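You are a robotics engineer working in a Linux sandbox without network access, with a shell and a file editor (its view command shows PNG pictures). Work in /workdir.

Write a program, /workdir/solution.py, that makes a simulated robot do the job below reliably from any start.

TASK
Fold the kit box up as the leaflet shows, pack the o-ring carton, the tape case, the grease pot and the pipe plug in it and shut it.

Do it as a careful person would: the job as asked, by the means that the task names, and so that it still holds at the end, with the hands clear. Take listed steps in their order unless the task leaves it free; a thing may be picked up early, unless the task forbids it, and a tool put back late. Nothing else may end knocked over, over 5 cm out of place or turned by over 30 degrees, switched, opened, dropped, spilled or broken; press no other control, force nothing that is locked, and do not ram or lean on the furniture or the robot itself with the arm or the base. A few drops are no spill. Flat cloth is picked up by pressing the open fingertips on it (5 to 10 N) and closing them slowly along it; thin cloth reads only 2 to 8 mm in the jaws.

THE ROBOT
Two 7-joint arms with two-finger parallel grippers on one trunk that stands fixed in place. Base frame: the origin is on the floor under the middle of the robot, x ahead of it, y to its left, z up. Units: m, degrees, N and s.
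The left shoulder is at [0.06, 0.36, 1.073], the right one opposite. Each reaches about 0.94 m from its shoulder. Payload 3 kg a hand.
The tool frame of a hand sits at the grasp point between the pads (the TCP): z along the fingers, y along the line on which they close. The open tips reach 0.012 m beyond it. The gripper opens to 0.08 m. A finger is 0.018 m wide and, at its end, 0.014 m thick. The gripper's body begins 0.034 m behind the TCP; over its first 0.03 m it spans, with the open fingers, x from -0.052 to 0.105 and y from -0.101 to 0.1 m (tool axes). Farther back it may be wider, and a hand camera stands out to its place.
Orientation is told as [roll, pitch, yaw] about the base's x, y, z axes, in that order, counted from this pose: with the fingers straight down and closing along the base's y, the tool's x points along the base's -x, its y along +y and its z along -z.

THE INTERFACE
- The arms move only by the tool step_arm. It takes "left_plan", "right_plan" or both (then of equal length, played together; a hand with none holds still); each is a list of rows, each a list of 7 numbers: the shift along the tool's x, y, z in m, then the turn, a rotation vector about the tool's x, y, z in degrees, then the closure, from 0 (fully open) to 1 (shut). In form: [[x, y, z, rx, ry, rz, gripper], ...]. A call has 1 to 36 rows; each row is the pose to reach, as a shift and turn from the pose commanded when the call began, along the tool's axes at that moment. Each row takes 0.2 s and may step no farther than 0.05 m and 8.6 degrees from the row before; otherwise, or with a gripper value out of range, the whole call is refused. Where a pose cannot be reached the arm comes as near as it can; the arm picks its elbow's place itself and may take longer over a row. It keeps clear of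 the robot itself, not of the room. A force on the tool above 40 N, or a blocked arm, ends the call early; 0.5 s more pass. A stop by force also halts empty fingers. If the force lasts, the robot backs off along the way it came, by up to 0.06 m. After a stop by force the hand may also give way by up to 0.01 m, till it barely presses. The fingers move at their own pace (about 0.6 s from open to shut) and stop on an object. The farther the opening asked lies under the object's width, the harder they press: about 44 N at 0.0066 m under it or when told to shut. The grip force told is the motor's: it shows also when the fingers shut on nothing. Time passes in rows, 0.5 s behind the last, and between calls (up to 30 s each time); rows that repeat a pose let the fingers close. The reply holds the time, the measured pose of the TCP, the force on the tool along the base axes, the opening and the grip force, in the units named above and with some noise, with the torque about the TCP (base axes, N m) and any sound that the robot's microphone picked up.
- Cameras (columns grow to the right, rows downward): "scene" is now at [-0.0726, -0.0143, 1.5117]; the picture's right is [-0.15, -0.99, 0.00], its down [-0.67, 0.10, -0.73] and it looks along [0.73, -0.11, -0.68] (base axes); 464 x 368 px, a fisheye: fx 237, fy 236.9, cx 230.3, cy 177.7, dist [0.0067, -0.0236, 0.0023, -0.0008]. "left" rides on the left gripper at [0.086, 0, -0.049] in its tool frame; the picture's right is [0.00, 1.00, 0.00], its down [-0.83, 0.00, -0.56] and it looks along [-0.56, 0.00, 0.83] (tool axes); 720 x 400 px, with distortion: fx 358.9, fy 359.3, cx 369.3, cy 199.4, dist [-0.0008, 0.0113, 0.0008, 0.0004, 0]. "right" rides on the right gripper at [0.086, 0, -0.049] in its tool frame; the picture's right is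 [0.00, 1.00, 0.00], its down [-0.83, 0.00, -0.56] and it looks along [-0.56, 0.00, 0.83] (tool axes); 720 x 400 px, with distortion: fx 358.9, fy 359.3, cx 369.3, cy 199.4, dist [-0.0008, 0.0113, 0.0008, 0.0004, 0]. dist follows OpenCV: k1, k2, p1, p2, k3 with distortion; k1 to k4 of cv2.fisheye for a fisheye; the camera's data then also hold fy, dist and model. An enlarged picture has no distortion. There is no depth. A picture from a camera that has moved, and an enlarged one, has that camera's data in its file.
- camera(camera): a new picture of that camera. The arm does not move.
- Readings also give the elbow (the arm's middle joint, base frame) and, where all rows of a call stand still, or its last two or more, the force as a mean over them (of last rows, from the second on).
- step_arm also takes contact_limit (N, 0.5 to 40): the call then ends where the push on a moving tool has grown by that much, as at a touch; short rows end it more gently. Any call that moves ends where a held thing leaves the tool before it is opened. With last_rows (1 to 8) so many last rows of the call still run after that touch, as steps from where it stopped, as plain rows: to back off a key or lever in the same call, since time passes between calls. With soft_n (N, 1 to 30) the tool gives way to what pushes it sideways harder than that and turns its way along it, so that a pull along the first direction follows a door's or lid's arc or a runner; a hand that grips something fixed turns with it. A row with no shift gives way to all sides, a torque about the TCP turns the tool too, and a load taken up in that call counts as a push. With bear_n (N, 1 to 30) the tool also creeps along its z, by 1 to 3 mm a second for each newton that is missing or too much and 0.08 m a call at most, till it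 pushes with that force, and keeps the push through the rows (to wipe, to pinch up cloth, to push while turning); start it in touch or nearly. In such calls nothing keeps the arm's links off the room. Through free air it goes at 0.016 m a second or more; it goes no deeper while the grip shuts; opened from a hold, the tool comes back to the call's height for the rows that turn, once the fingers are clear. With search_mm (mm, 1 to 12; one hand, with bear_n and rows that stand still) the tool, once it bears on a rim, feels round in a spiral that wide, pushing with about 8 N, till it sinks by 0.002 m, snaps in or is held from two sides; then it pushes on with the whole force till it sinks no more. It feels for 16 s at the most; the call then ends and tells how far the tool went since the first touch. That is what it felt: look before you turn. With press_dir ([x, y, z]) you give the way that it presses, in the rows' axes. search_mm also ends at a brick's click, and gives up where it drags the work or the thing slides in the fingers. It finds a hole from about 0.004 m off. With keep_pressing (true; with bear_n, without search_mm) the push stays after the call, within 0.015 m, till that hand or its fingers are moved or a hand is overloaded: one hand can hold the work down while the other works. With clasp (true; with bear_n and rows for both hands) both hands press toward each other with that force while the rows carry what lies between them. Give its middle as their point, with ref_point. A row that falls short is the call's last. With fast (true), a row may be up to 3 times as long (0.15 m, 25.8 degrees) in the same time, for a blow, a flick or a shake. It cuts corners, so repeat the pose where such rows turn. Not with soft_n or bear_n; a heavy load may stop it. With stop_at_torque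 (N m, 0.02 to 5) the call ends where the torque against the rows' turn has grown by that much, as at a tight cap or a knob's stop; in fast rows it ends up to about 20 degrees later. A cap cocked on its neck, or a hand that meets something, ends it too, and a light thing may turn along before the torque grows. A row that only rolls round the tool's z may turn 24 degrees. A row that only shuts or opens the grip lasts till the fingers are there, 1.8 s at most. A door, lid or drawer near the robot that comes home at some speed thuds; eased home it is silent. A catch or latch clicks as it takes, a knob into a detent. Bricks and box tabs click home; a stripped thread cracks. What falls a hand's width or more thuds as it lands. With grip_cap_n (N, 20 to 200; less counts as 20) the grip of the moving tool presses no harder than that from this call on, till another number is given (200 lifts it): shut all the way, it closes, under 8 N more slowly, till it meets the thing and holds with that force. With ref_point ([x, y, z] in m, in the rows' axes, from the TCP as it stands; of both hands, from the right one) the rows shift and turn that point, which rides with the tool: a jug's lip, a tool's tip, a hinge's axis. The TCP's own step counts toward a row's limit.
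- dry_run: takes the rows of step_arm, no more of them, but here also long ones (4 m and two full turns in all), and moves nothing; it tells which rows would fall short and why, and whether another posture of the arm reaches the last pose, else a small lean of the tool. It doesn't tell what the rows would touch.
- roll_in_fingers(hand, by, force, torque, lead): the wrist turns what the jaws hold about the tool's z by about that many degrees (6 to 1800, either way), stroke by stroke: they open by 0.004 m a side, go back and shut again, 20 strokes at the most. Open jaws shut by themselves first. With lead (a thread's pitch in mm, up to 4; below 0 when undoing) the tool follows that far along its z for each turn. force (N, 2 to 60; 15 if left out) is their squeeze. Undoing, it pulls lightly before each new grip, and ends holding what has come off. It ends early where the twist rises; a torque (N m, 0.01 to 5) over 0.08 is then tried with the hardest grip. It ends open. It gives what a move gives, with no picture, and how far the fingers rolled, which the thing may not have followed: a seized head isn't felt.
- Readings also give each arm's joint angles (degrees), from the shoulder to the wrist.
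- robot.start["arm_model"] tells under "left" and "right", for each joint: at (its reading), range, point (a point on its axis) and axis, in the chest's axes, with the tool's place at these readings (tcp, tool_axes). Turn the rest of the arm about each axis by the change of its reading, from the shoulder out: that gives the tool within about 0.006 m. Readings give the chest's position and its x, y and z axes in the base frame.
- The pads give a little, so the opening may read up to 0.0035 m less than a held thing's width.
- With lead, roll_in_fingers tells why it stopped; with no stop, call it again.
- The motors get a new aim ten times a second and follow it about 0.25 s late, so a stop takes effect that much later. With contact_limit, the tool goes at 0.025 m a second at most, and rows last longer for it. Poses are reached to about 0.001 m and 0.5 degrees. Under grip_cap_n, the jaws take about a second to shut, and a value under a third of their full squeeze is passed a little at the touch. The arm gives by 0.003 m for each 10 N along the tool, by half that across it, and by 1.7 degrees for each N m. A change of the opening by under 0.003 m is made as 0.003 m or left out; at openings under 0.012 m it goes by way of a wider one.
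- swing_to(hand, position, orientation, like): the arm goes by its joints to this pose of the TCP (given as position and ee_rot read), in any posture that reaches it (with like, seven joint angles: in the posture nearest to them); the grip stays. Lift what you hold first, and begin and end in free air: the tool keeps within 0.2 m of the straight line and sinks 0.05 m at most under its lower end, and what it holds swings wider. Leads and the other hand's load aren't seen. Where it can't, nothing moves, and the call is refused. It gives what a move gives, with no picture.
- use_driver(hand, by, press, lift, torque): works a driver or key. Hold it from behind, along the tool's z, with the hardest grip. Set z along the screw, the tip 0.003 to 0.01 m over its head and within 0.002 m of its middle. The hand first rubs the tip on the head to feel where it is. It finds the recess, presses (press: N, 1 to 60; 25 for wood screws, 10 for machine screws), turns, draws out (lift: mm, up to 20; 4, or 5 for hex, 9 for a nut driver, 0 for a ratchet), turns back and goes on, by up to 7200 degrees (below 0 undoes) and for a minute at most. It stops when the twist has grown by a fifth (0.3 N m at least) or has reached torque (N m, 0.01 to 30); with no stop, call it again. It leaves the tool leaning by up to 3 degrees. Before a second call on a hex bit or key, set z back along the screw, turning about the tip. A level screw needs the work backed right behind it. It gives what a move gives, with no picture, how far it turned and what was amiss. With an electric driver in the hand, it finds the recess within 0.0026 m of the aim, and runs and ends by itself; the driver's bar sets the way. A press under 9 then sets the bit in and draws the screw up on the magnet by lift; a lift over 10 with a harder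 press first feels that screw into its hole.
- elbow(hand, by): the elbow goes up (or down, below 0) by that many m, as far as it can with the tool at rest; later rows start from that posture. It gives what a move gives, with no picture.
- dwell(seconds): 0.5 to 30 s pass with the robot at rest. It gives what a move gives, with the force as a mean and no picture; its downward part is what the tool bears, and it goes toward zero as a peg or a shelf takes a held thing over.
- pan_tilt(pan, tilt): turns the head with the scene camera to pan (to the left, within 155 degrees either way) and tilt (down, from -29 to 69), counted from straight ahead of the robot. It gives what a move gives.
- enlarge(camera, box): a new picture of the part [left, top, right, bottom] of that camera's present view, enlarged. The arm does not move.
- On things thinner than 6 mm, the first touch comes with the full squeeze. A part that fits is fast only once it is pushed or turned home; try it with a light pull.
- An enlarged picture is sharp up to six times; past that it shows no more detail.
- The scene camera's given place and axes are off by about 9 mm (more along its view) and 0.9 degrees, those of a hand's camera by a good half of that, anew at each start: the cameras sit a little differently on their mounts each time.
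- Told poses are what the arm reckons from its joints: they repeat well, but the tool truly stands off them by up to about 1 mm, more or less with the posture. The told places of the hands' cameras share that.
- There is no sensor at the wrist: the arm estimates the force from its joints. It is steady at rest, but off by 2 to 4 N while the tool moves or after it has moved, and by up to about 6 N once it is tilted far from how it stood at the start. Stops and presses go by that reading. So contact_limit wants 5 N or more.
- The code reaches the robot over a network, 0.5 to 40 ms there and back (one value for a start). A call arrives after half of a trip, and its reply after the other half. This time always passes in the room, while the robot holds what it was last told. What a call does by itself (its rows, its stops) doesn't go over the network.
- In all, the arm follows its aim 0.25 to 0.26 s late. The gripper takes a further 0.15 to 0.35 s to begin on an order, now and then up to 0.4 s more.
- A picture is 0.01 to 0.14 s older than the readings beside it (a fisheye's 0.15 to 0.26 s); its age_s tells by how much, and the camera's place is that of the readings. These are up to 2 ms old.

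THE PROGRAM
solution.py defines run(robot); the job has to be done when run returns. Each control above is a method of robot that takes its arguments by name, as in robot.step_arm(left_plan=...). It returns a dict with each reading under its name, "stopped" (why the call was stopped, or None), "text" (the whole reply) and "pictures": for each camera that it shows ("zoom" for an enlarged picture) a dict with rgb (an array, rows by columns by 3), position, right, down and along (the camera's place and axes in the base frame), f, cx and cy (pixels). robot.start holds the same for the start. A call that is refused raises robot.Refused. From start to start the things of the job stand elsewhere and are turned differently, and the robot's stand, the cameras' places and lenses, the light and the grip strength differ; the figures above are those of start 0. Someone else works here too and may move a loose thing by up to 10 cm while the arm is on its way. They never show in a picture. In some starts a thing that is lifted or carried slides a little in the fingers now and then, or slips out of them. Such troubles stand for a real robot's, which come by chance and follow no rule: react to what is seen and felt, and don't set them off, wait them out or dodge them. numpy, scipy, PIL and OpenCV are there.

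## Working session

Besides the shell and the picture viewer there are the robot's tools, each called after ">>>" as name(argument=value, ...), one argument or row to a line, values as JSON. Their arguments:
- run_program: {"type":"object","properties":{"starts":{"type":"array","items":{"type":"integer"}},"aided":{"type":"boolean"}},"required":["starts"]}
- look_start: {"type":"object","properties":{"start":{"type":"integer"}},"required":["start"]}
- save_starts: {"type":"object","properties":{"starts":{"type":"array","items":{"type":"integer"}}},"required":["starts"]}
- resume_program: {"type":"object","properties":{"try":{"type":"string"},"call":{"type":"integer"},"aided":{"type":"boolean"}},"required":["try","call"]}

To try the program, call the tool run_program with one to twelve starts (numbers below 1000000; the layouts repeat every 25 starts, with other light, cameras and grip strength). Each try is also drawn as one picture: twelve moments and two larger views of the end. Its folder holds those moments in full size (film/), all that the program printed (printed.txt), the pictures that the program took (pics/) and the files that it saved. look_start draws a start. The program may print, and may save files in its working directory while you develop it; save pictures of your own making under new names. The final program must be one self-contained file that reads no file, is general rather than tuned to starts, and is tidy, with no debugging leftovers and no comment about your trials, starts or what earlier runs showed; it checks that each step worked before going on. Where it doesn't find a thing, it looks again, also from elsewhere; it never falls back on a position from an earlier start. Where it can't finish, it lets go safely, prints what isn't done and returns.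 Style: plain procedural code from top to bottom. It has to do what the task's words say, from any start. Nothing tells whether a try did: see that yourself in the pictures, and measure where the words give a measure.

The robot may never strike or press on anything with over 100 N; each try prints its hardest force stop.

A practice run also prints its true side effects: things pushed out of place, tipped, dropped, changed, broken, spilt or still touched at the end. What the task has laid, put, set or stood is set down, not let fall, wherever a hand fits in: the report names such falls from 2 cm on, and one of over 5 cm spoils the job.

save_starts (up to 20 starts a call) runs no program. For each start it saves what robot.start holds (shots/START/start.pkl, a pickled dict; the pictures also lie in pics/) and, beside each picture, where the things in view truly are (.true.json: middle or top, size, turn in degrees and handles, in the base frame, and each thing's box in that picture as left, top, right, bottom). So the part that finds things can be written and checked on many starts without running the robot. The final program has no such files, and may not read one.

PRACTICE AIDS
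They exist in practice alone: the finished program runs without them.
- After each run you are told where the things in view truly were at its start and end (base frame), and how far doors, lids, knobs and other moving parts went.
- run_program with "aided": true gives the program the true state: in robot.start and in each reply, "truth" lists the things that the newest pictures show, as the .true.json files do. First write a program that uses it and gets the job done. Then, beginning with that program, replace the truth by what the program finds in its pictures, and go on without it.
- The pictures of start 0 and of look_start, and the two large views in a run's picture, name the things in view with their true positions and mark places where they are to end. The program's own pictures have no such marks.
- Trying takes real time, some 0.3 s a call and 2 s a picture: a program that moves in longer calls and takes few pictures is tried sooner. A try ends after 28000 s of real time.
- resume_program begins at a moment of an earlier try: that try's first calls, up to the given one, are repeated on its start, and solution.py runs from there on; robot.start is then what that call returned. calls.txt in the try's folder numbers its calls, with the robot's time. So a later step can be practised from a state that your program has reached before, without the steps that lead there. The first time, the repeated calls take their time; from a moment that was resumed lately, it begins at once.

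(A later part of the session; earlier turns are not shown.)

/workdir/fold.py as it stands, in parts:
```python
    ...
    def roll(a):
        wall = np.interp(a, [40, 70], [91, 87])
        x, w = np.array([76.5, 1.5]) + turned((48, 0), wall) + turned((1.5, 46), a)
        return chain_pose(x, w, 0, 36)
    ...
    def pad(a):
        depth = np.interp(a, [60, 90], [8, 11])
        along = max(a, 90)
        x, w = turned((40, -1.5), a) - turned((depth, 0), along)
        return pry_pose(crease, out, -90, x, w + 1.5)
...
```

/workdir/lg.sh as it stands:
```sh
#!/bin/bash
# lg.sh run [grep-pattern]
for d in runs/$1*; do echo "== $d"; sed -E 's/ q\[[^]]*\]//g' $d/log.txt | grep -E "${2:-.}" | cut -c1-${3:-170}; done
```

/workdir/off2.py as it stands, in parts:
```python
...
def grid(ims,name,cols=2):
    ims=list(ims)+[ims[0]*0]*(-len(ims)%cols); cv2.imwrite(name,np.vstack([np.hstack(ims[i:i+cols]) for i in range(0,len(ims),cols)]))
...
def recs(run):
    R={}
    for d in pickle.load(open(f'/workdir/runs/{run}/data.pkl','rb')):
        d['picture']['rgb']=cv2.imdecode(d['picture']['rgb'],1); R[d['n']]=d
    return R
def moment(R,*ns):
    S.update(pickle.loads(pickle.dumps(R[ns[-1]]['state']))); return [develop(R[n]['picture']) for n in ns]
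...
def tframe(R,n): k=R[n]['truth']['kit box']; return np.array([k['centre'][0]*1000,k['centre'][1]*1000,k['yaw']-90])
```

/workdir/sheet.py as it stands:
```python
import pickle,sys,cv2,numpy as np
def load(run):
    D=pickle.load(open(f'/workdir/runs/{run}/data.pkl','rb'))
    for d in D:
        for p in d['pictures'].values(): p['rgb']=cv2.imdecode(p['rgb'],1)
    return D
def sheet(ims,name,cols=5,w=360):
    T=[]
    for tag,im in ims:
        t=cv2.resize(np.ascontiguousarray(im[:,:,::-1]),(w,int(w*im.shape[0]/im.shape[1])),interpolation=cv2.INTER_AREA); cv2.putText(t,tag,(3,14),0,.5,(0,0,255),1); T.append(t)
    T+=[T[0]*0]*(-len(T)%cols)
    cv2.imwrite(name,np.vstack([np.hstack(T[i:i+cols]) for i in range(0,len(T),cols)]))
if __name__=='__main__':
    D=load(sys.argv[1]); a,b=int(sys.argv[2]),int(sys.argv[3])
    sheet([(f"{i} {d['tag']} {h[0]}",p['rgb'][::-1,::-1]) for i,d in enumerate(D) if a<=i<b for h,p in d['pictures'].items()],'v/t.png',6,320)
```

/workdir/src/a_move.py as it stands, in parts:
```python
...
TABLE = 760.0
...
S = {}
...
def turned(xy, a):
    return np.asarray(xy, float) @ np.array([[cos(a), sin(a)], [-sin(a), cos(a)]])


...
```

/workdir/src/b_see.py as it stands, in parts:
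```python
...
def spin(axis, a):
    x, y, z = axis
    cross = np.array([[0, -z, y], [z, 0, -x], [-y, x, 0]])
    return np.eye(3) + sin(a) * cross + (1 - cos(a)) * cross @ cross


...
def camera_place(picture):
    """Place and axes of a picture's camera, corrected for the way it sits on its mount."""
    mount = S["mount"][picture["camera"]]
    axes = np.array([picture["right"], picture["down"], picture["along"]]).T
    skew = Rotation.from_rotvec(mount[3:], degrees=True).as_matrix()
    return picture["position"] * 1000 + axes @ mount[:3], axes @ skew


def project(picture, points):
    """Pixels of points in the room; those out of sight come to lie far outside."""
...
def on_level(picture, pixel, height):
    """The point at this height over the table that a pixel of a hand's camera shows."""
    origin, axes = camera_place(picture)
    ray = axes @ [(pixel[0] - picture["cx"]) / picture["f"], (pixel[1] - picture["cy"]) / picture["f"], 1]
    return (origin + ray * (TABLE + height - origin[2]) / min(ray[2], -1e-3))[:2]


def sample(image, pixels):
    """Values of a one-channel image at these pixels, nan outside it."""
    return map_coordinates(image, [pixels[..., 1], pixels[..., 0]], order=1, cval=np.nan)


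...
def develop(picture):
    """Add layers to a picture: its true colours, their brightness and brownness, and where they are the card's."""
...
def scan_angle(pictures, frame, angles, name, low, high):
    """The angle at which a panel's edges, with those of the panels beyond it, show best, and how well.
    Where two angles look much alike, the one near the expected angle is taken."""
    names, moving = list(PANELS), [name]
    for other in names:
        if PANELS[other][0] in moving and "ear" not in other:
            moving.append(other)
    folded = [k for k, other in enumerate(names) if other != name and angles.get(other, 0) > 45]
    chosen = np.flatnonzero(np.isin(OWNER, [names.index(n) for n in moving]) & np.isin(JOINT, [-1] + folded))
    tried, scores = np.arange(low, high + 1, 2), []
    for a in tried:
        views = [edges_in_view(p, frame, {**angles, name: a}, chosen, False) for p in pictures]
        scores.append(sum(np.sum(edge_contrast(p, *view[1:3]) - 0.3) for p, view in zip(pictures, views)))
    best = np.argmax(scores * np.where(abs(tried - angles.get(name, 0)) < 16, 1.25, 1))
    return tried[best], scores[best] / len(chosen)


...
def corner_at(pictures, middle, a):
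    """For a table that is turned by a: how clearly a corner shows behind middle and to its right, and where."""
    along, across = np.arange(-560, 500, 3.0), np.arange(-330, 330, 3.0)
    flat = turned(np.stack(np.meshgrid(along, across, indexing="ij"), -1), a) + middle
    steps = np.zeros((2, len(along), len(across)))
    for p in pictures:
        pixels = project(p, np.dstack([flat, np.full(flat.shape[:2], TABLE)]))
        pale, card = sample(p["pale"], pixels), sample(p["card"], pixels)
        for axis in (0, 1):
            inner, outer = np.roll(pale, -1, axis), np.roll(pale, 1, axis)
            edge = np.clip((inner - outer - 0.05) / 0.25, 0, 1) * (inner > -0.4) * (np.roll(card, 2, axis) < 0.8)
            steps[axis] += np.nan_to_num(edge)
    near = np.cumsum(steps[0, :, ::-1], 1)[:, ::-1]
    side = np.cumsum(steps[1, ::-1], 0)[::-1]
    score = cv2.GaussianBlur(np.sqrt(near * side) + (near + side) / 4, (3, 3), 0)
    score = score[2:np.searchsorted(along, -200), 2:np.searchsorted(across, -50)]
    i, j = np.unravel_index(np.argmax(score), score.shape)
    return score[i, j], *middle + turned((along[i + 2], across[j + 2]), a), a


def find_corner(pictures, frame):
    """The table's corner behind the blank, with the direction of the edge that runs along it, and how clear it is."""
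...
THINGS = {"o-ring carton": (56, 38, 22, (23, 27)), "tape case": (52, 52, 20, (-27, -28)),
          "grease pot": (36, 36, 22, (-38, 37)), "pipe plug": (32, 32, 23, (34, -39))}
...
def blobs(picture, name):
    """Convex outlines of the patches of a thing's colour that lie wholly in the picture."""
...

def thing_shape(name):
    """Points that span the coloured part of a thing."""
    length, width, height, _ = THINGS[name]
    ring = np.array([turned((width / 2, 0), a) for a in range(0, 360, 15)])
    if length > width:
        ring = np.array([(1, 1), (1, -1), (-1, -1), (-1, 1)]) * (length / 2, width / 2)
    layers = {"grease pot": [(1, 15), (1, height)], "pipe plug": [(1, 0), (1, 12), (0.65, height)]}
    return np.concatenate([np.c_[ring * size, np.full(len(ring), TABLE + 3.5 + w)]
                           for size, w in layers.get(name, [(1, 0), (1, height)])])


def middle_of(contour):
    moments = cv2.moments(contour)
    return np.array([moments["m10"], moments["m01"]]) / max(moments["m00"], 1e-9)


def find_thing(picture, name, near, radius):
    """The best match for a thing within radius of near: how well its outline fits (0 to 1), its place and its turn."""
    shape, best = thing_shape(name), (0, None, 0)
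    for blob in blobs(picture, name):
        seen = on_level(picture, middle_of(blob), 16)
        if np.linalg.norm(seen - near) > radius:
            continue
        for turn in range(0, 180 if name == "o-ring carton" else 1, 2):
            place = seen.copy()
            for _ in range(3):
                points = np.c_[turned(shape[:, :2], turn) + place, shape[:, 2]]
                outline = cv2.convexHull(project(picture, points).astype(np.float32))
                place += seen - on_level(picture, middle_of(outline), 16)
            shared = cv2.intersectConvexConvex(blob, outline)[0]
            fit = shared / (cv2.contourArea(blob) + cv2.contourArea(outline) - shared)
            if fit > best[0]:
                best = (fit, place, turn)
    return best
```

View /workdir/v/t.png

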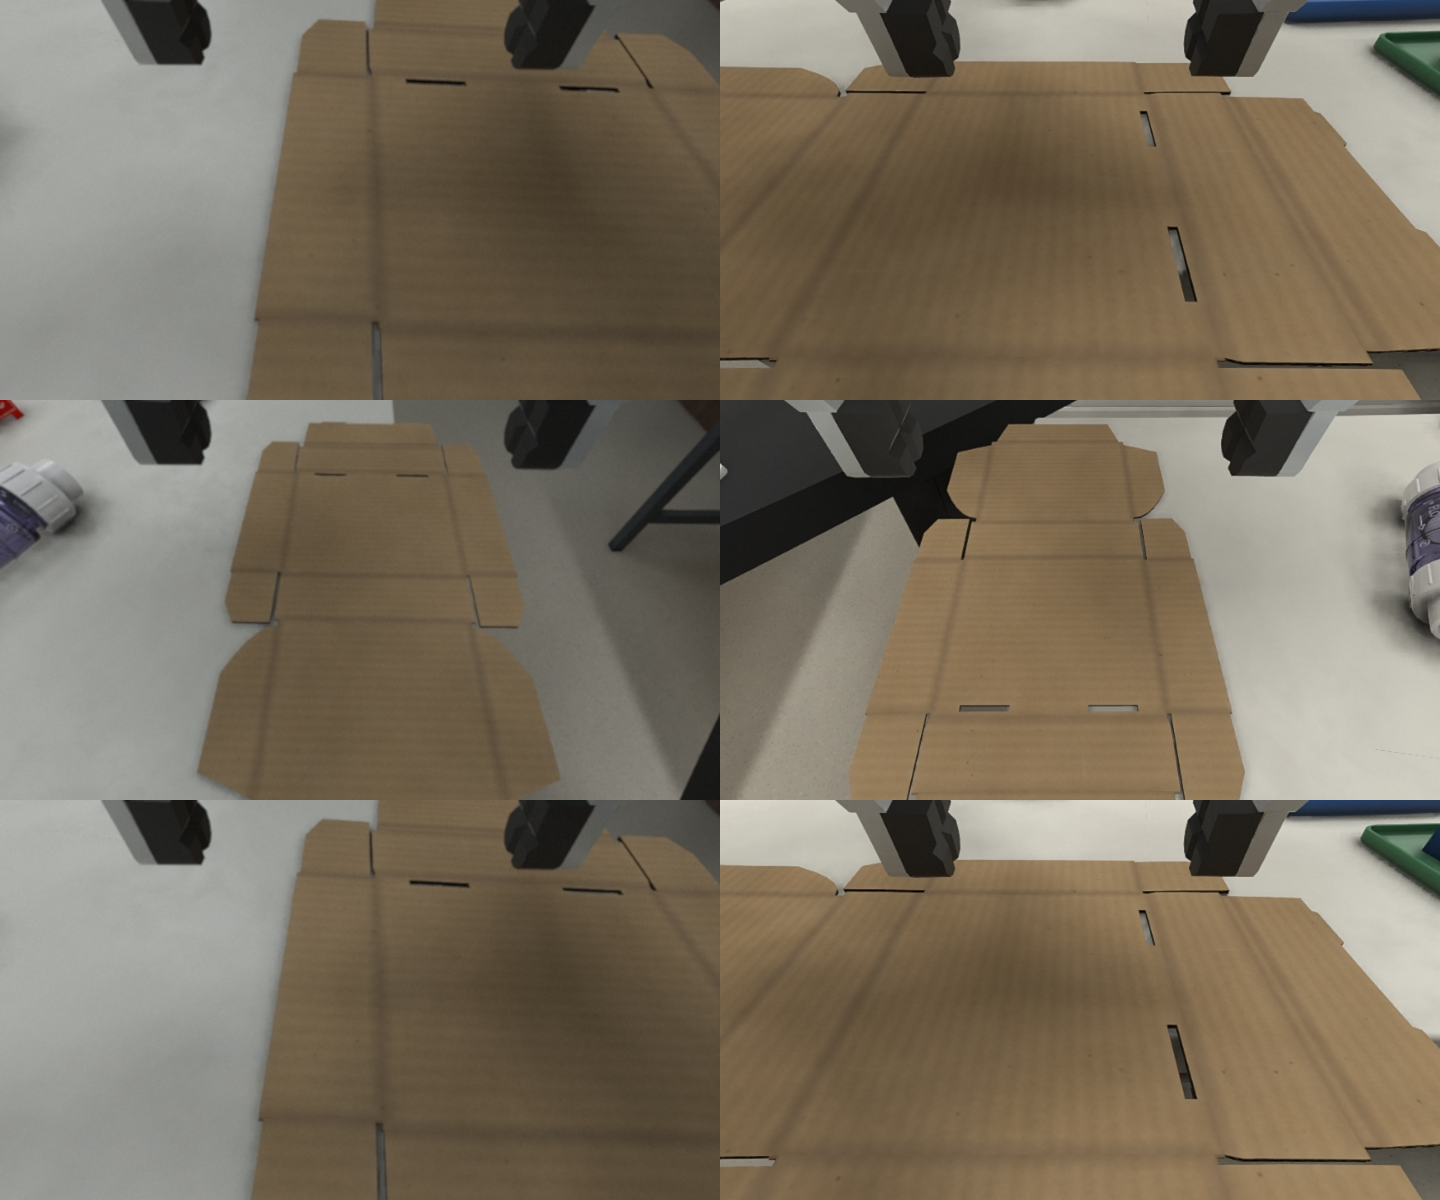

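```bash
cd /workdir; cat > t1.py <<'E'
from off2 import *
run=sys.argv[1]
R=recs(run)
P=moment(R,5,6,8,9); S.update(R[11]['state']); P=[develop(p) for p in P]
fr=tframe(R,9)
c,s=find_corner(P,fr); print(c,s)
ims=[]
for p in P:
    im=p['rgb'].copy()
    for cc,col in ((c,(255,0,0)),):
        pts=np.array([np.r_[cc[:2]+turned((t,0),cc[2]),TABLE] for t in range(0,800,10)]+[np.r_[cc[:2]+turned((0,t),cc[2]),TABLE] for t in range(0,500,10)])
        for q in project(p,pts):
            if abs(q).max()<2000: cv2.circle(im,tuple(np.int32(q)),2,col,-1)
    ims.append(im[::-1,::-1,::-1]); ims.append(np.dstack([np.clip((p['pale']+1.5)*160,0,255).astype(np.uint8)]*3)[::-1,::-1])
grid(ims,'v/t.png')
E
python3 t1.py 057_start31
```

```text
[268.4  69.4 -45. ] 74.94144705042928
```

View /workdir/v/t.png

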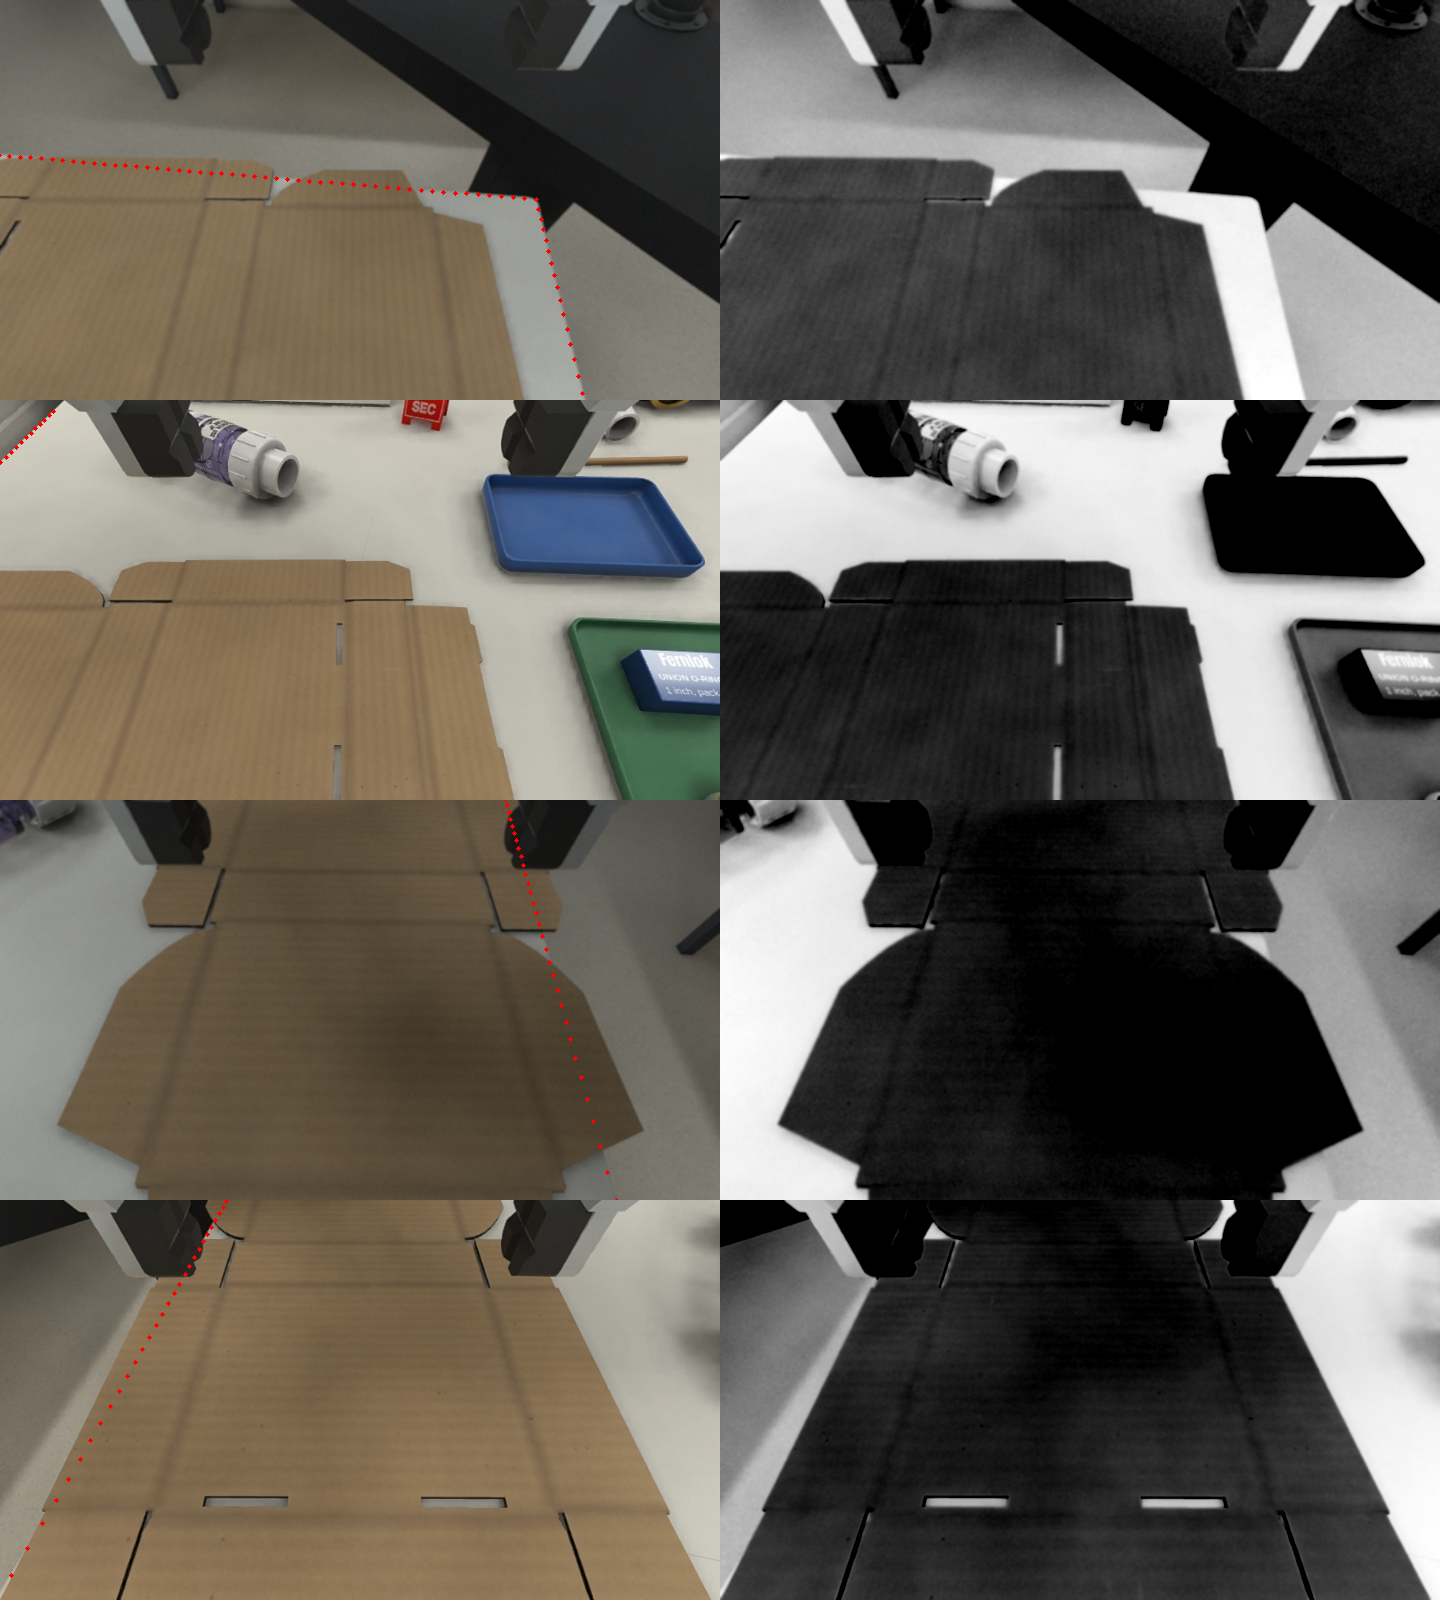

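```bash
cd /workdir; cat > t2.py <<'E'
from off2 import *
from multiprocessing import Pool
def scoremap(pictures, middle, a, pen):
    along, across = np.arange(-560, 500, 3.0), np.arange(-330, 330, 3.0)
    flat = turned(np.stack(np.meshgrid(along, across, indexing="ij"), -1), a) + middle
    steps = np.zeros((2, len(along), len(across)))
    for p in pictures:
        pixels = project(p, np.dstack([flat, np.full(flat.shape[:2], TABLE)]))
        pale, card = sample(p["pale"], pixels), sample(p["card"], pixels)
        for axis in (0, 1):
            inner, outer = np.roll(pale, -1, axis), np.roll(pale, 1, axis)
            edge = np.clip((inner - outer - 0.05) / 0.25, 0, 1) * (inner > -0.4)
            bare = np.maximum(np.roll(card, 2, axis), np.roll(card, -2, axis)*(pen>0)) < 0.8
            steps[axis] += np.nan_to_num((edge-pen)*bare)
    near = np.maximum(np.cumsum(steps[0, :, ::-1], 1)[:, ::-1],0)
    side = np.maximum(np.cumsum(steps[1, ::-1], 0)[::-1],0)
    score = cv2.GaussianBlur(np.sqrt(near * side) + (near + side) / 4, (3, 3), 0)
    sl=np.s_[2:np.searchsorted(along, -200), 2:np.searchsorted(across, -50)]
    return score[sl],flat[sl]
C=np.array([(265,141),(265,70),(230,35),(194,0)])
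def one(run):
    R=recs(run); ns=[n for n in R if R[n]['picture']['camera']!='scene'][2:]
    P=moment(R,*ns[:4]); S.update(R[ns[4]]['state']); P=[develop(p) for p in P]
    fr=tframe(R,ns[3]); c,s=find_corner(P,fr)
    out=f'{run} yaw {fr[2]:.0f} {c} {s:.0f} |'
    for pen in (0,0.1,0.2,0.3):
        M=[scoremap(P,fr[:2],a,pen) for a in fr[2]+np.arange(-42,43,1.0) if abs(a+45)<8]
        sc=np.concatenate([m[0].ravel() for m in M]); fl=np.concatenate([m[1].reshape(-1,2) for m in M])
        b=np.argmax(sc); far=np.linalg.norm(fl-fl[b],axis=1)>25
        out+=f' {fl[b].round()} {sc[b]:.0f}/{sc[far].max():.0f}'
    return out
if __name__=='__main__':
    runs=sorted(r.split('/')[-2] for r in glob.glob('runs/05[6-9]*/data.pkl'))
    for o in Pool(4).imap(one,runs): print(o)
E
nproc; time python3 t2.py
```

```text
2
056_start0 yaw -22 [270.2 138.4 -45. ] 86 | [270. 138.] 86/58 [270. 138.] 66/35 [270. 138.] 44/19 [270. 138.] 29/14
056_start11 yaw -18 [270.8 143.5 -45.5] 121 | [270. 140.] 120/72 [270. 140.] 96/41 [270. 140.] 71/23 [270. 140.] 51/19
056_start17 yaw -32 [269. 141. -45.] 181 | [269. 141.] 180/96 [269. 141.] 142/61 [269. 141.] 118/40 [269. 141.] 94/23
056_start22 yaw -46 [198.1  -1.  -45. ] 129 | [198.  -1.] 129/56 [198.  -1.] 107/30 [198.  -1.] 85/16 [198.  -1.] 66/12
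057_start26 yaw -62 [233.6  36.4 -45.5] 197 | [233.  33.] 194/76 [233.  33.] 163/45 [233.  33.] 133/37 [233.  33.] 113/31
057_start27 yaw -36 [267.4 143.2 -45.5] 170 | [270. 140.] 163/78 [268. 138.] 127/49 [268. 138.] 109/32 [268. 138.] 90/25
057_start29 yaw -45 [267.6 140.4 -44.5] 78 | [268. 139.] 76/70 [268. 139.] 62/34 [268. 139.] 48/9 [268. 139.] 33/8
057_start31 yaw -40 [268.4  69.4 -45. ] 75 | [268.  69.] 75/70 [268.  69.] 63/30 [268.  69.] 52/12 [268.  69.] 38/9
057_start33 yaw -64 [270.5 144.8 -46. ] 180 | [271. 145.] 180/80 [271. 145.] 151/51 [271. 145.] 121/30 [271. 145.] 89/22
057_start35 yaw -44 [266.9 140.4 -45. ] 65 | [267. 140.] 65/29 [267. 140.] 53/10 [267. 140.] 44/8 [267. 140.] 35/7
057_start38 yaw -48 [270.   74.5 -46. ] 166 | [270.  75.] 166/76 [270.  75.] 142/51 [270.  75.] 117/29 [270.  75.] 91/25
057_start43 yaw -53 [267.4 143.8 -45.5] 123 | [269. 147.] 122/60 [269. 147.] 94/32 [269. 147.] 67/13 [269. 147.] 47/10
057_start45 yaw -28 [268.4 142.8 -45. ] 221 | [268. 143.] 221/105 [268. 143.] 188/76 [268. 143.] 155/45 [268. 143.] 120/32
057_start48 yaw -60 [267.7 143.1 -45.5] 190 | [267. 140.] 190/77 [267. 140.] 159/46 [267. 140.] 125/34 [267. 140.] 97/28
real	0m29.650s
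user	0m57.551s
sys	0m0.969s
```

```bash
cd /workdir; for r in 26 27 29 33 35 43 45 48; do echo "== $r: $(grep -c TROUBLE runs/057_start$r/log.txt) troubles"; grep -E 'TROUBLE|STOP|REFUSED|!' runs/057_start$r/log.txt | cut -c1-200; done; ./lg.sh 057_start48 | sed -n '/== 10/,$p' | grep -v -E 'thing@|grip \[' | cut -c1-200
```

```text
== 26: 0 troubles
   ! heard: click, click
== 27: 0 troubles
   ! heard: click, click
   STOP stopped in row 5 (right hand): the force on the tool changed by as much as was asked; the commanded pose now lies on the row's line, as far along as the tool go
== 29: 0 troubles
   ! heard: click, click
== 33: 0 troubles
   ! heard: click, click
== 35: 0 troubles
   ! heard: click, click
== 43: 0 troubles
   ! heard: click, click
   STOP stopped in row 5 (right hand): the force on the tool changed by as much as was asked; the commanded pose now lies on the row's line, as far along as the tool go
== 45: 0 troubles
   ! heard: click, click
== 48: 0 troubles
   ! heard: click, click
== 10 @87 fold up the back wall
#88 t=252 L[-275 40 86] F[0 -1 -1] g44.0 R[45 -86 85] F[0 -0 0] g36.5 |  box[0.2 -0.4 -1.1]
   look@90 moved [0.8 -2.0 -0.5] sup 0.69 BW=0(0.5) lid=0(0.5) err [-0.7 -1.6 0.6] home 5
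#91 t=257 L[-269 40 21.4] F[-1 -1 -2] g2.9 R[45 -86 26.0] F[2 -1 2] g2.9 | flap=85 box[-0.6 0.2 -0.6]
#92 t=262 L[-139 40 210] F[-1 -2 1] g2.9 R[-14.2 -86 26.5] F[2 3 0] g2.9 | flap=32 LBE=89 lid=12 box[-60 0.8 -0.6]
#93 t=270 L[-239 -110 43] F[-2 -0 0] g79.8 R[45 -87 26.4] F[2 0 0] g2.9 | flap=67 LBE=86 lid=0 box[-0.6 0.2 -0.6]
#94 t=278 L[-201 -110 80] F[0 -2 0] g79.8 R[45 -87 26.3] F[1 -0 -0] g2.9 | lid=11 box[-0.6 0.2 0.4]
#95 t=281 L[-224 -110 79] F[0 -2 0] g79.8 R[70 0.1 120] F[-0 -1 -0] g80.0 |  box[-0.6 0.2 0.4]
   look@97 moved [-0.1 -0.2 0.2] sup 0.65 BW=42(0.1) lid=8(0.1) err [0.1 -0.6 -0.3] home 5
== 11 @97 pack the o-ring carton
#98 t=284 R[202 15.6 189] F[0 -0 0] g80.0 | BW=41 box[-0.5 0.4 0.3]
#100 t=286 R[330 -38 86] F[0 0 1] g60.0 | RBE=85 box[-0.5 0.4 0.3]
#102 t=288 R[328 -38 35] F[-0 -0 0] g60.0 |  box[-0.5 0.4 0.3]
#103 t=289 R[328 -38 10.9] F[1 0 2] g60.0 |  box[-0.5 0.4 0.3]
#104 t=292 R[328 -38 10.8] F[1 0 2] g36.8 |  box[-0.5 0.4 0.3]
#105 t=295 R[60 -0.5 106] F[1 1 2] g36.8 |  box[-0.5 0.4 0.3]
   look@106 moved [0.0 -0.9 -0.0] sup 0.71 err [-0.5 -1.3 -0.3] home 4
#107 t=297 R[23.6 27.3 20.0] F[1 -0 1] g36.8 |  box[-0.5 1.3 0.3]
#108 t=299 R[23.2 27.5 9.6] F[1 1 2] g36.8 |  box[-0.5 1.3 0.3]
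#109 t=301 R[23.3 26.6 90] F[0 0 -0] g45.8 |  box[-0.5 1.3 0.3]
#110 t=303 R[20.4 0.2 150] F[-0 0 -1] g79.8 |  box[-0.5 1.3 0.3]
== 12 @111 pack the tape case
#112 t=305 R[237 -10.5 85] F[1 -1 0] g73.8 |  box[-0.5 1.3 0.3]
#114 t=306 R[239 -12.3 36] F[0 0 1] g73.8 |  box[-0.5 1.3 0.3]
#115 t=307 R[239 -12.8 10.7] F[1 -1 0] g73.8 |  box[-0.5 1.3 0.3]
#116 t=311 R[239 -12.7 10.8] F[1 -1 0] g51.0 |  box[-0.5 1.3 0.3]
#117 t=313 R[61 -0.6 105] F[0 0 -0] g51.0 |  box[-0.5 1.3 0.3]
   look@118 moved [-0.4 -0.1 -0.1] sup 0.66 err [-0.9 -1.1 -0.4] home 4
#119 t=316 R[-26.4 -28.2 19.5] F[-1 0 2] g51.0 |  box[-0.1 1.4 0.4]
#120 t=317 R[-26.3 -27.8 10.0] F[1 -1 4] g51.0 |  box[-0.1 1.4 0.4]
#121 t=320 R[-26.6 -28.3 90] F[1 -0 -1] g60.0 |  box[-0.1 1.4 0.4]
#122 t=321 R[20.0 0.3 150] F[-0 -0 0] g80.0 |  box[-0.1 1.4 0.4]
== 13 @123 pack the grease pot
#124 t=323 R[203 16.9 190] F[0 -0 2] g80.0 |  box[-0.1 1.4 0.4]
#126 t=324 R[269 78 190] F[1 -2 0] g80.0 |  box[-0.1 1.4 0.4]
#128 t=326 R[129 92 190] F[-1 -1 1] g80.0 |  box[-0.1 1.4 0.4]
#130 t=327 R[124 -60 190] F[-0 0 0] g80.0 |  box[-0.1 1.4 0.4]
#132 t=329 R[277 -58 190] F[-1 -1 1] g80.0 |  box[-0.1 1.4 0.4]
#134 t=330 R[336 35 85] F[0 -0 -0] g57.9 |  box[-0.1 1.4 0.4]
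#136 t=331 R[347 43 39] F[0 0 1] g57.9 |  box[-0.1 1.4 0.4]
#137 t=333 R[352 47 13.7] F[-0 1 3] g57.9 |  box[-0.1 1.4 0.4]
#138 t=336 R[352 47 13.5] F[-0 1 3] g34.9 |  box[-0.1 1.4 0.4]
#139 t=339 R[60 -0.8 105] F[2 0 0] g34.9 |  box[-0.1 1.4 0.4]
   look@140 moved [0.2 -0.3 0.1] sup 0.74 err [-1.0 -1.4 -0.3] home 4
   look@140 moved [0.2 -0.3 0.1] sup 0.74 err [-1.0 -1.4 -0.3] home 4
#141 t=341 R[-32 37 26.8] F[1 -1 2] g34.9 |  box[-0.3 1.7 0.3]
#142 t=343 R[-35 38 15.2] F[1 -2 9] g35.0 |  box[-1.0 1.0 0.3]
#143 t=346 R[-38 37 90] F[1 -1 -0] g43.8 |  box[-1.0 1.0 0.3]
#144 t=347 R[20.1 0.2 151] F[-1 2 -0] g79.8 |  box[-1.0 1.0 0.3]
== 14 @145 pack the pipe plug
#146 t=349 R[254 64 86] F[-1 -0 0] g53.9 |  box[-1.0 1.0 0.3]
#148 t=350 R[258 67 36] F[0 -0 -0] g53.9 |  box[-1.0 1.0 0.3]
#149 t=352 R[260 69 12.2] F[-0 0 2] g53.9 |  box[-1.0 1.0 0.3]
#150 t=355 R[260 69 12.3] F[-0 0 2] g31.4 |  box[-1.0 1.0 0.3]
#151 t=358 R[60 -0.5 106] F[1 -0 0] g31.2 |  box[-1.0 1.0 0.3]
   look@152 moved [0.1 0.2 -0.0] sup 0.75 err [0.2 -1.3 -0.3] home 4
#153 t=360 R[36 -39 22.4] F[1 -1 1] g31.2 |  box[-1.0 0.8 0.3]
#154 t=361 R[35 -39 11.7] F[1 1 5] g31.2 |  box[-0.3 1.5 0.3]
#155 t=364 R[34 -40 90] F[0 -0 -0] g40.2 |  box[0.4 -0.6 0.3]
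#156 t=365 R[20.1 -0.6 150] F[1 -0 -1] g80.0 |  box[0.4 -0.6 0.3]
== 15 @157 shut the lid
#158 t=366 R[71 0.1 120] F[-1 -0 1] g80.0 |  box[0.4 -0.6 0.3]
   look@159 moved [0.3 -0.9 -0.1] sup 0.80 err [-0.2 -0.1 -0.5] home 3
   look@159 moved [0.3 -0.9 -0.1] sup 0.80 err [-0.2 -0.1 -0.5] home 3
#160 t=373 L[-5.7 -110 78] F[-3 -2 2] g79.8 R[89 -110 38] F[1 -0 0] g80.0 | BW=90 LBE=90 lid=69 box[0.8 0.9 0.5]
#161 t=379 L[-2.6 -109 65] F[-1 -2 1] g79.8 R[77 9.8 57] F[2 -1 -0] g80.0 | flap=97 lid=82 box[0.8 0.9 0.5]
#162 t=386 L[1.2 -110 50] F[-1 -2 13] g80.0 R[112 10.0 66] F[-0 0 1] g80.0 | flap=88 lid=92 box[1.5 0.2 0.5]
#163 t=389 L[-170 -0.0 130] F[0 -1 -0] g79.8 R[130 -0.2 100] F[-0 0 -0] g80.0 | BW=87 flap=86 RBE=89 box[1.5 0.2 0.5]
   look@165 moved [2.7 -0.2 0.6] sup 0.71 BW=90(0.3) lid=90(0.3) err [0.6 -1.2 0.2] home 6
real 1051
```

```bash
cd /workdir; for r in 27 43; do ./lg.sh 057_start$r | grep -B9 -A5 'STOP' | cut -c1-170; echo; done; grep -h 'grip \[' runs/05[67]*/log.txt | awk '{print $(NF-4)}' | sort -n | uniq -c | tr '\n' ';'
```

```text
   thing@124 grease pot 0.96 [296 -33] 0 err [-1.2 1.3] z15 tilt0
   grip [809 -293 11.0 177 -0.0 0.0 58] (36, 36) lean 0 stretch 669 hind 0
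#125 t=318 R[296 -33 35] F[-1 1 1] g58.0 |  box[5.7 -0.2 -0.6]
#126 t=319 R[297 -32 11.3] F[-2 2 0] g58.0 |  box[5.7 -0.2 -0.6]
#127 t=323 R[297 -32 11.2] F[-2 2 0] g35.1 |  box[5.7 -0.2 -0.6]
#128 t=325 R[61 -0.2 106] F[-1 1 -1] g35.1 |  box[5.7 -0.2 -0.6]
   look@129 moved [5.5 -1.1 -0.1] sup 0.77 err [-0.8 -0.5 0.5] home 9
#130 t=327 R[-37 38 19.9] F[-0 1 -0] g35.1 |  box[0.2 0.9 -0.5]
#131 t=329 R[-38 38 10.1] F[0 1 2] g35.1 |  box[0.2 0.9 -0.5]
   STOP stopped in row 5 (right hand): the force on the tool changed by as much as was asked; the commanded pose now lies on the row's line, as far along as the tool go
#132 t=332 R[-38 37 91] F[1 1 -1] g43.9 |  box[0.2 0.9 -0.5]
#133 t=333 R[19.6 -0.8 150] F[-1 2 2] g80.1 |  box[0.2 0.9 -0.5]
   thing@134 grease pot 0.92 [-37 37] 0 err [-0.3 -1.0] z14 tilt0
== 14 @134 pack the pipe plug
   grip [881 -356 12.1 172 -10.9 1.5 54] (32, 32) lean 11 stretch 699 hind 0

   thing@125 grease pot 0.97 [302 -8.4] 0 err [-0.4 0.2] z15 tilt0
   grip [818 -290 11.0 177 -0.0 0.0 58] (36, 36) lean 0 stretch 678 hind 0
#126 t=324 R[302 -7.3 36] F[-2 1 -0] g57.8 |  box[3.0 1.8 0.7]
#127 t=326 R[302 -7.7 11.6] F[-1 0 2] g57.8 |  box[3.0 1.8 0.7]
#128 t=329 R[302 -7.8 11.4] F[-1 0 2] g34.8 |  box[3.0 1.8 0.7]
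#129 t=332 R[60 -0.2 106] F[-1 0 -1] g34.7 |  box[3.0 1.8 0.7]
   look@130 moved [1.8 1.8 0.1] sup 0.72 err [-0.8 0.8 -0.6] home 10
#131 t=334 R[-38 37 20.6] F[-2 -0 -1] g34.7 |  box[1.1 0.0 0.6]
#132 t=336 R[-38 38 13.6] F[-1 -0 -0] g34.7 |  box[1.1 0.0 0.6]
   STOP stopped in row 5 (right hand): the force on the tool changed by as much as was asked; the commanded pose now lies on the row's line, as far along as the tool go
#133 t=338 R[-38 37 90] F[-3 2 -2] g44.7 |  box[1.1 0.0 0.6]
#134 t=340 R[19.9 0.0 150] F[-1 1 -1] g79.7 |  box[1.1 0.0 0.6]
   thing@135 grease pot 0.89 [-38 38] 0 err [0.7 -0.8] z14 tilt0
== 14 @135 pack the pipe plug
   grip [895 -344 12.6 173 -14.9 1.8 54] (32, 32) lean 15 stretch 702 hind 0

     45 0;      1 2;      4 3;      1 4;      4 5;      2 7;      2 8;      2 9;      1 10;      1 11;      2 12;      2 14;      6 15;      5 16;      1 17;      2 18;      3 20;      3 21;      2 23;      2 24;      1 32;      2 34;      2 35;      1 36;      1 43;      5 44;
```

```bash
cd /workdir; python3 - <<'E'
import re
b=open('src/b_see.py').read(); c=open('src/c_job.py').read()
def rep(s,a,n):
    assert s.count(a)==1,(s.count(a),a); return s.replace(a,n)
b=rep(b,"    return tried[best], scores[best] / len(chosen)","    return int(tried[best]), scores[best] / len(chosen)")
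b=rep(b,'''    """For a table that is turned by a: how clearly a corner shows behind middle and to its right, and where."""''',
'''    """For a table that is turned by a: how clearly a corner shows behind middle and to its right, and where.
    A stretch of edge that should be in view and is not counts against it."""''')
b=rep(b,'''            edge = np.clip((inner - outer - 0.05) / 0.25, 0, 1) * (inner > -0.4) * (np.roll(card, 2, axis) < 0.8)
            steps[axis] += np.nan_to_num(edge)
    near = np.cumsum(steps[0, :, ::-1], 1)[:, ::-1]
    side = np.cumsum(steps[1, ::-1], 0)[::-1]
''','''            edge = np.clip((inner - outer - 0.05) / 0.25, 0, 1) * (inner > -0.4)
            bare = np.maximum(np.roll(card, 2, axis), np.roll(card, -2, axis)) < 0.8
            steps[axis] += np.nan_to_num((edge - 0.2) * bare)
    near = np.maximum(np.cumsum(steps[0, :, ::-1], 1)[:, ::-1], 0)
    side = np.maximum(np.cumsum(steps[1, ::-1], 0)[::-1], 0)
''')
i=b.index('def thing_shape'); j=b.index('def middle_of')
b=b[:i]+'''def thing_size(name, roll):
    """Length, width and height of a thing that lies rolled about its length."""
    length, width, height, _ = THINGS[name]
    return (length, height, width) if roll == 90 else (length, width, height)


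def thing_shape(name, roll, turn, view):
    """Points that span the coloured part of a thing, as far as it shows from the direction view."""
    length, width, height, _ = THINGS[name]
    ring = np.array([turned((width / 2, 0), a) for a in range(0, 360, 15)])
    if length > width:
        ring = np.array([(1, 1), (1, -1), (-1, -1), (-1, 1)]) * (length / 2, width / 2)
    layers = {"grease pot": [(1, 14.5), (1, height)], "pipe plug": [(1, 0), (1, 12), (0.65, height)]}
    points = np.concatenate([np.c_[ring * size, np.full(len(ring), w - height / 2)]
                             for size, w in layers.get(name, [(1, 0), (1, height)])])
    axes = spin((0, 0, 1), turn) @ spin((1, 0, 0), roll)
    middle, view = axes @ points.mean(0), view @ axes / np.linalg.norm(view)
    if name == "grease pot" and view[2] < 0:
        points = points[points[:, :2] @ view[:2] > -5]
    return points @ axes.T + (-middle[0], -middle[1], TABLE + 3.5 + thing_size(name, roll)[2] / 2)


'''+b[j:]
i=b.index('def find_thing')
b=b[:i]+'''def find_thing(picture, name, near, radius, tumbled):
    """The best match for a thing within radius of near: how well its outline fits (0 to 1), its place, turn and roll."""
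    ways = [(turn, 0) for turn in range(0, 180 if name == "o-ring carton" else 1, 2)]
    if tumbled:
        ways += [(0, 180)] + [(turn, 90) for turn in range(0, 360, 6) if thing_size(name, 90)[2] < 40]
    best = (0, None, 0, 0)
    for blob in blobs(picture, name):
        seen = on_level(picture, middle_of(blob), 16)
        if np.linalg.norm(seen - near) > radius:
            continue
        for turn, roll in ways:
            shape = thing_shape(name, roll, turn, camera_place(picture)[0] - (*seen, TABLE + 16))
            place = seen.copy()
            for _ in range(3):
                outline = cv2.convexHull(project(picture, shape + (*place, 0)).astype(np.float32))
                place += seen - on_level(picture, middle_of(outline), 16)
            shared = cv2.intersectConvexConvex(blob, outline)[0]
            fit = shared / (cv2.contourArea(blob) + cv2.contourArea(outline) - shared) - 0.04 * (roll > 0)
            if fit > best[0]:
                best = (fit, place, turn, roll)
    return best


'''
open('src/b_see.py','w').write(b)
E
cat > t1.py <<'E'
from off2 import *
R=recs('057_start38')
for n in [112,138]+[n for n in R if 148<n<192]:
    if R[n]['picture']['camera']!='right': continue
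    p,=moment(R,n)
    out=f'{n}'
    for name in ('grease pot','pipe plug'):
        t=R[n]['truth'][name]; c=np.array(t['centre'][:2])*1000
        t0=time.time(); f,pl,turn,roll=find_thing(p,name,c,400,True)
        out+=f' | {name} {f:.2f} {None if pl is None else pl-c} turn {turn} roll {roll} {time.time()-t0:.1f}s'
    print(out)
E
python3 t1.py
```

```text
112 | grease pot 0.98 [-0.1 -0.5] turn 0 roll 0 0.1s | pipe plug 0.97 [-0.3 -1.2] turn 0 roll 0 0.1s
138 | grease pot 0.98 [-0.5 -1.1] turn 0 roll 0 0.1s | pipe plug 0.95 [-1.1 -2. ] turn 0 roll 0 0.1s
149 | grease pot 0.84 [-2.3  4.4] turn 216 roll 90 0.1s | pipe plug 0.12 [-130.7  200.1] turn 0 roll 0 0.1s
151 | grease pot 0.88 [-2.5  4.7] turn 36 roll 90 0.1s | pipe plug 0.11 [-146.9  192.1] turn 0 roll 0 0.0s
153 | grease pot 0.81 [-1.1  5. ] turn 216 roll 90 0.1s | pipe plug 0.95 [ 0.2 -1. ] turn 0 roll 0 0.1s
155 | grease pot 0.84 [-2.6  5.5] turn 30 roll 90 0.1s | pipe plug 0.00 None turn 0 roll 0 0.0s
157 | grease pot 0.00 None turn 0 roll 0 0.0s | pipe plug 0.12 [-298.1  160.7] turn 0 roll 0 0.0s
159 | grease pot 0.69 [-3.1  5. ] turn 216 roll 90 0.1s | pipe plug 0.62 [-110.6  122.6] turn 216 roll 90 0.1s
161 | grease pot 0.00 None turn 0 roll 0 0.0s | pipe plug 0.31 [-323.7  190.1] turn 0 roll 0 0.0s
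163 | grease pot 0.63 [-2.6  5.9] turn 210 roll 90 0.1s | pipe plug 0.97 [-0.  -0.7] turn 0 roll 0 0.1s
165 | grease pot 0.86 [-2.4  4.3] turn 216 roll 90 0.1s | pipe plug 0.13 [-146.4  191.3] turn 0 roll 0 0.0s
167 | grease pot 0.00 None turn 0 roll 0 0.0s | pipe plug 0.14 [-310.   182.3] turn 0 roll 0 0.0s
172 | grease pot 0.00 None turn 0 roll 0 0.0s | pipe plug 0.05 [-126.6  214.3] turn 0 roll 0 0.0s
174 | grease pot 0.66 [-2.9  5.6] turn 204 roll 90 0.1s | pipe plug 0.97 [-0.2 -0.7] turn 0 roll 0 0.1s
176 | grease pot 0.00 None turn 0 roll 0 0.0s | pipe plug 0.96 [-0.6 -0.4] turn 0 roll 0 0.1s
178 | grease pot 0.85 [-1.3  5.7] turn 216 roll 90 0.1s | pipe plug 0.94 [-0.3 -0.6] turn 0 roll 0 0.1s
180 | grease pot 0.70 [-2.7  4.8] turn 216 roll 90 0.1s | pipe plug 0.59 [-108.   119.7] turn 354 roll 90 0.1s
182 | grease pot 0.00 None turn 0 roll 0 0.0s | pipe plug 0.93 [0.4 0.1] turn 0 roll 0 0.1s
184 | grease pot 0.88 [-2.4  4.8] turn 36 roll 90 0.1s | pipe plug 0.17 [-297.9  169.1] turn 0 roll 0 0.1s
186 | grease pot 0.64 [-2.6  5.7] turn 210 roll 90 0.1s | pipe plug 0.98 [-0.2 -0.7] turn 0 roll 0 0.1s
188 | grease pot 0.86 [-2.6  4.3] turn 216 roll 90 0.1s | pipe plug 0.13 [-147.7  190.3] turn 0 roll 0 0.0s
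190 | grease pot 0.00 None turn 0 roll 0 0.0s | pipe plug 0.13 [-309.9  182.5] turn 0 roll 0 0.0s
```

```bash
cd /workdir; cat > t1.py <<'E'
from off2 import *
R=recs('057_start38'); ims=[]
for n in (149,151,153,155,159,163):
    p,=moment(R,n); name='grease pot'
    c=np.array(R[n]['truth'][name]['centre'][:2])*1000
    f,pl,turn,roll=find_thing(p,name,c,400,True)
    sh=thing_shape(name,roll,turn,camera_place(p)[0]-(*pl,776))+(*pl,0)
    o=cv2.convexHull(project(p,sh).astype(np.float32))[:,0]; m=np.int32(o.mean(0))-45 ; z=5
    im=cv2.resize(np.pad(p['rgb'],((50,50),(50,50),(0,0)))[m[1]+50:m[1]+140,m[0]+50:m[0]+140],None,fx=z,fy=z,interpolation=cv2.INTER_CUBIC)
    cv2.polylines(im,[np.int32((o-m+.5)*z)],True,(255,0,0),1)
    for b in blobs(p,name): cv2.polylines(im,[np.int32((b[:,0]-m+.5)*z)],True,(0,0,255),1)
    ims.append(im[:,:,::-1])
grid(ims,'v/t.png',3)
E
python3 t1.py
```

```text
(no output)
```

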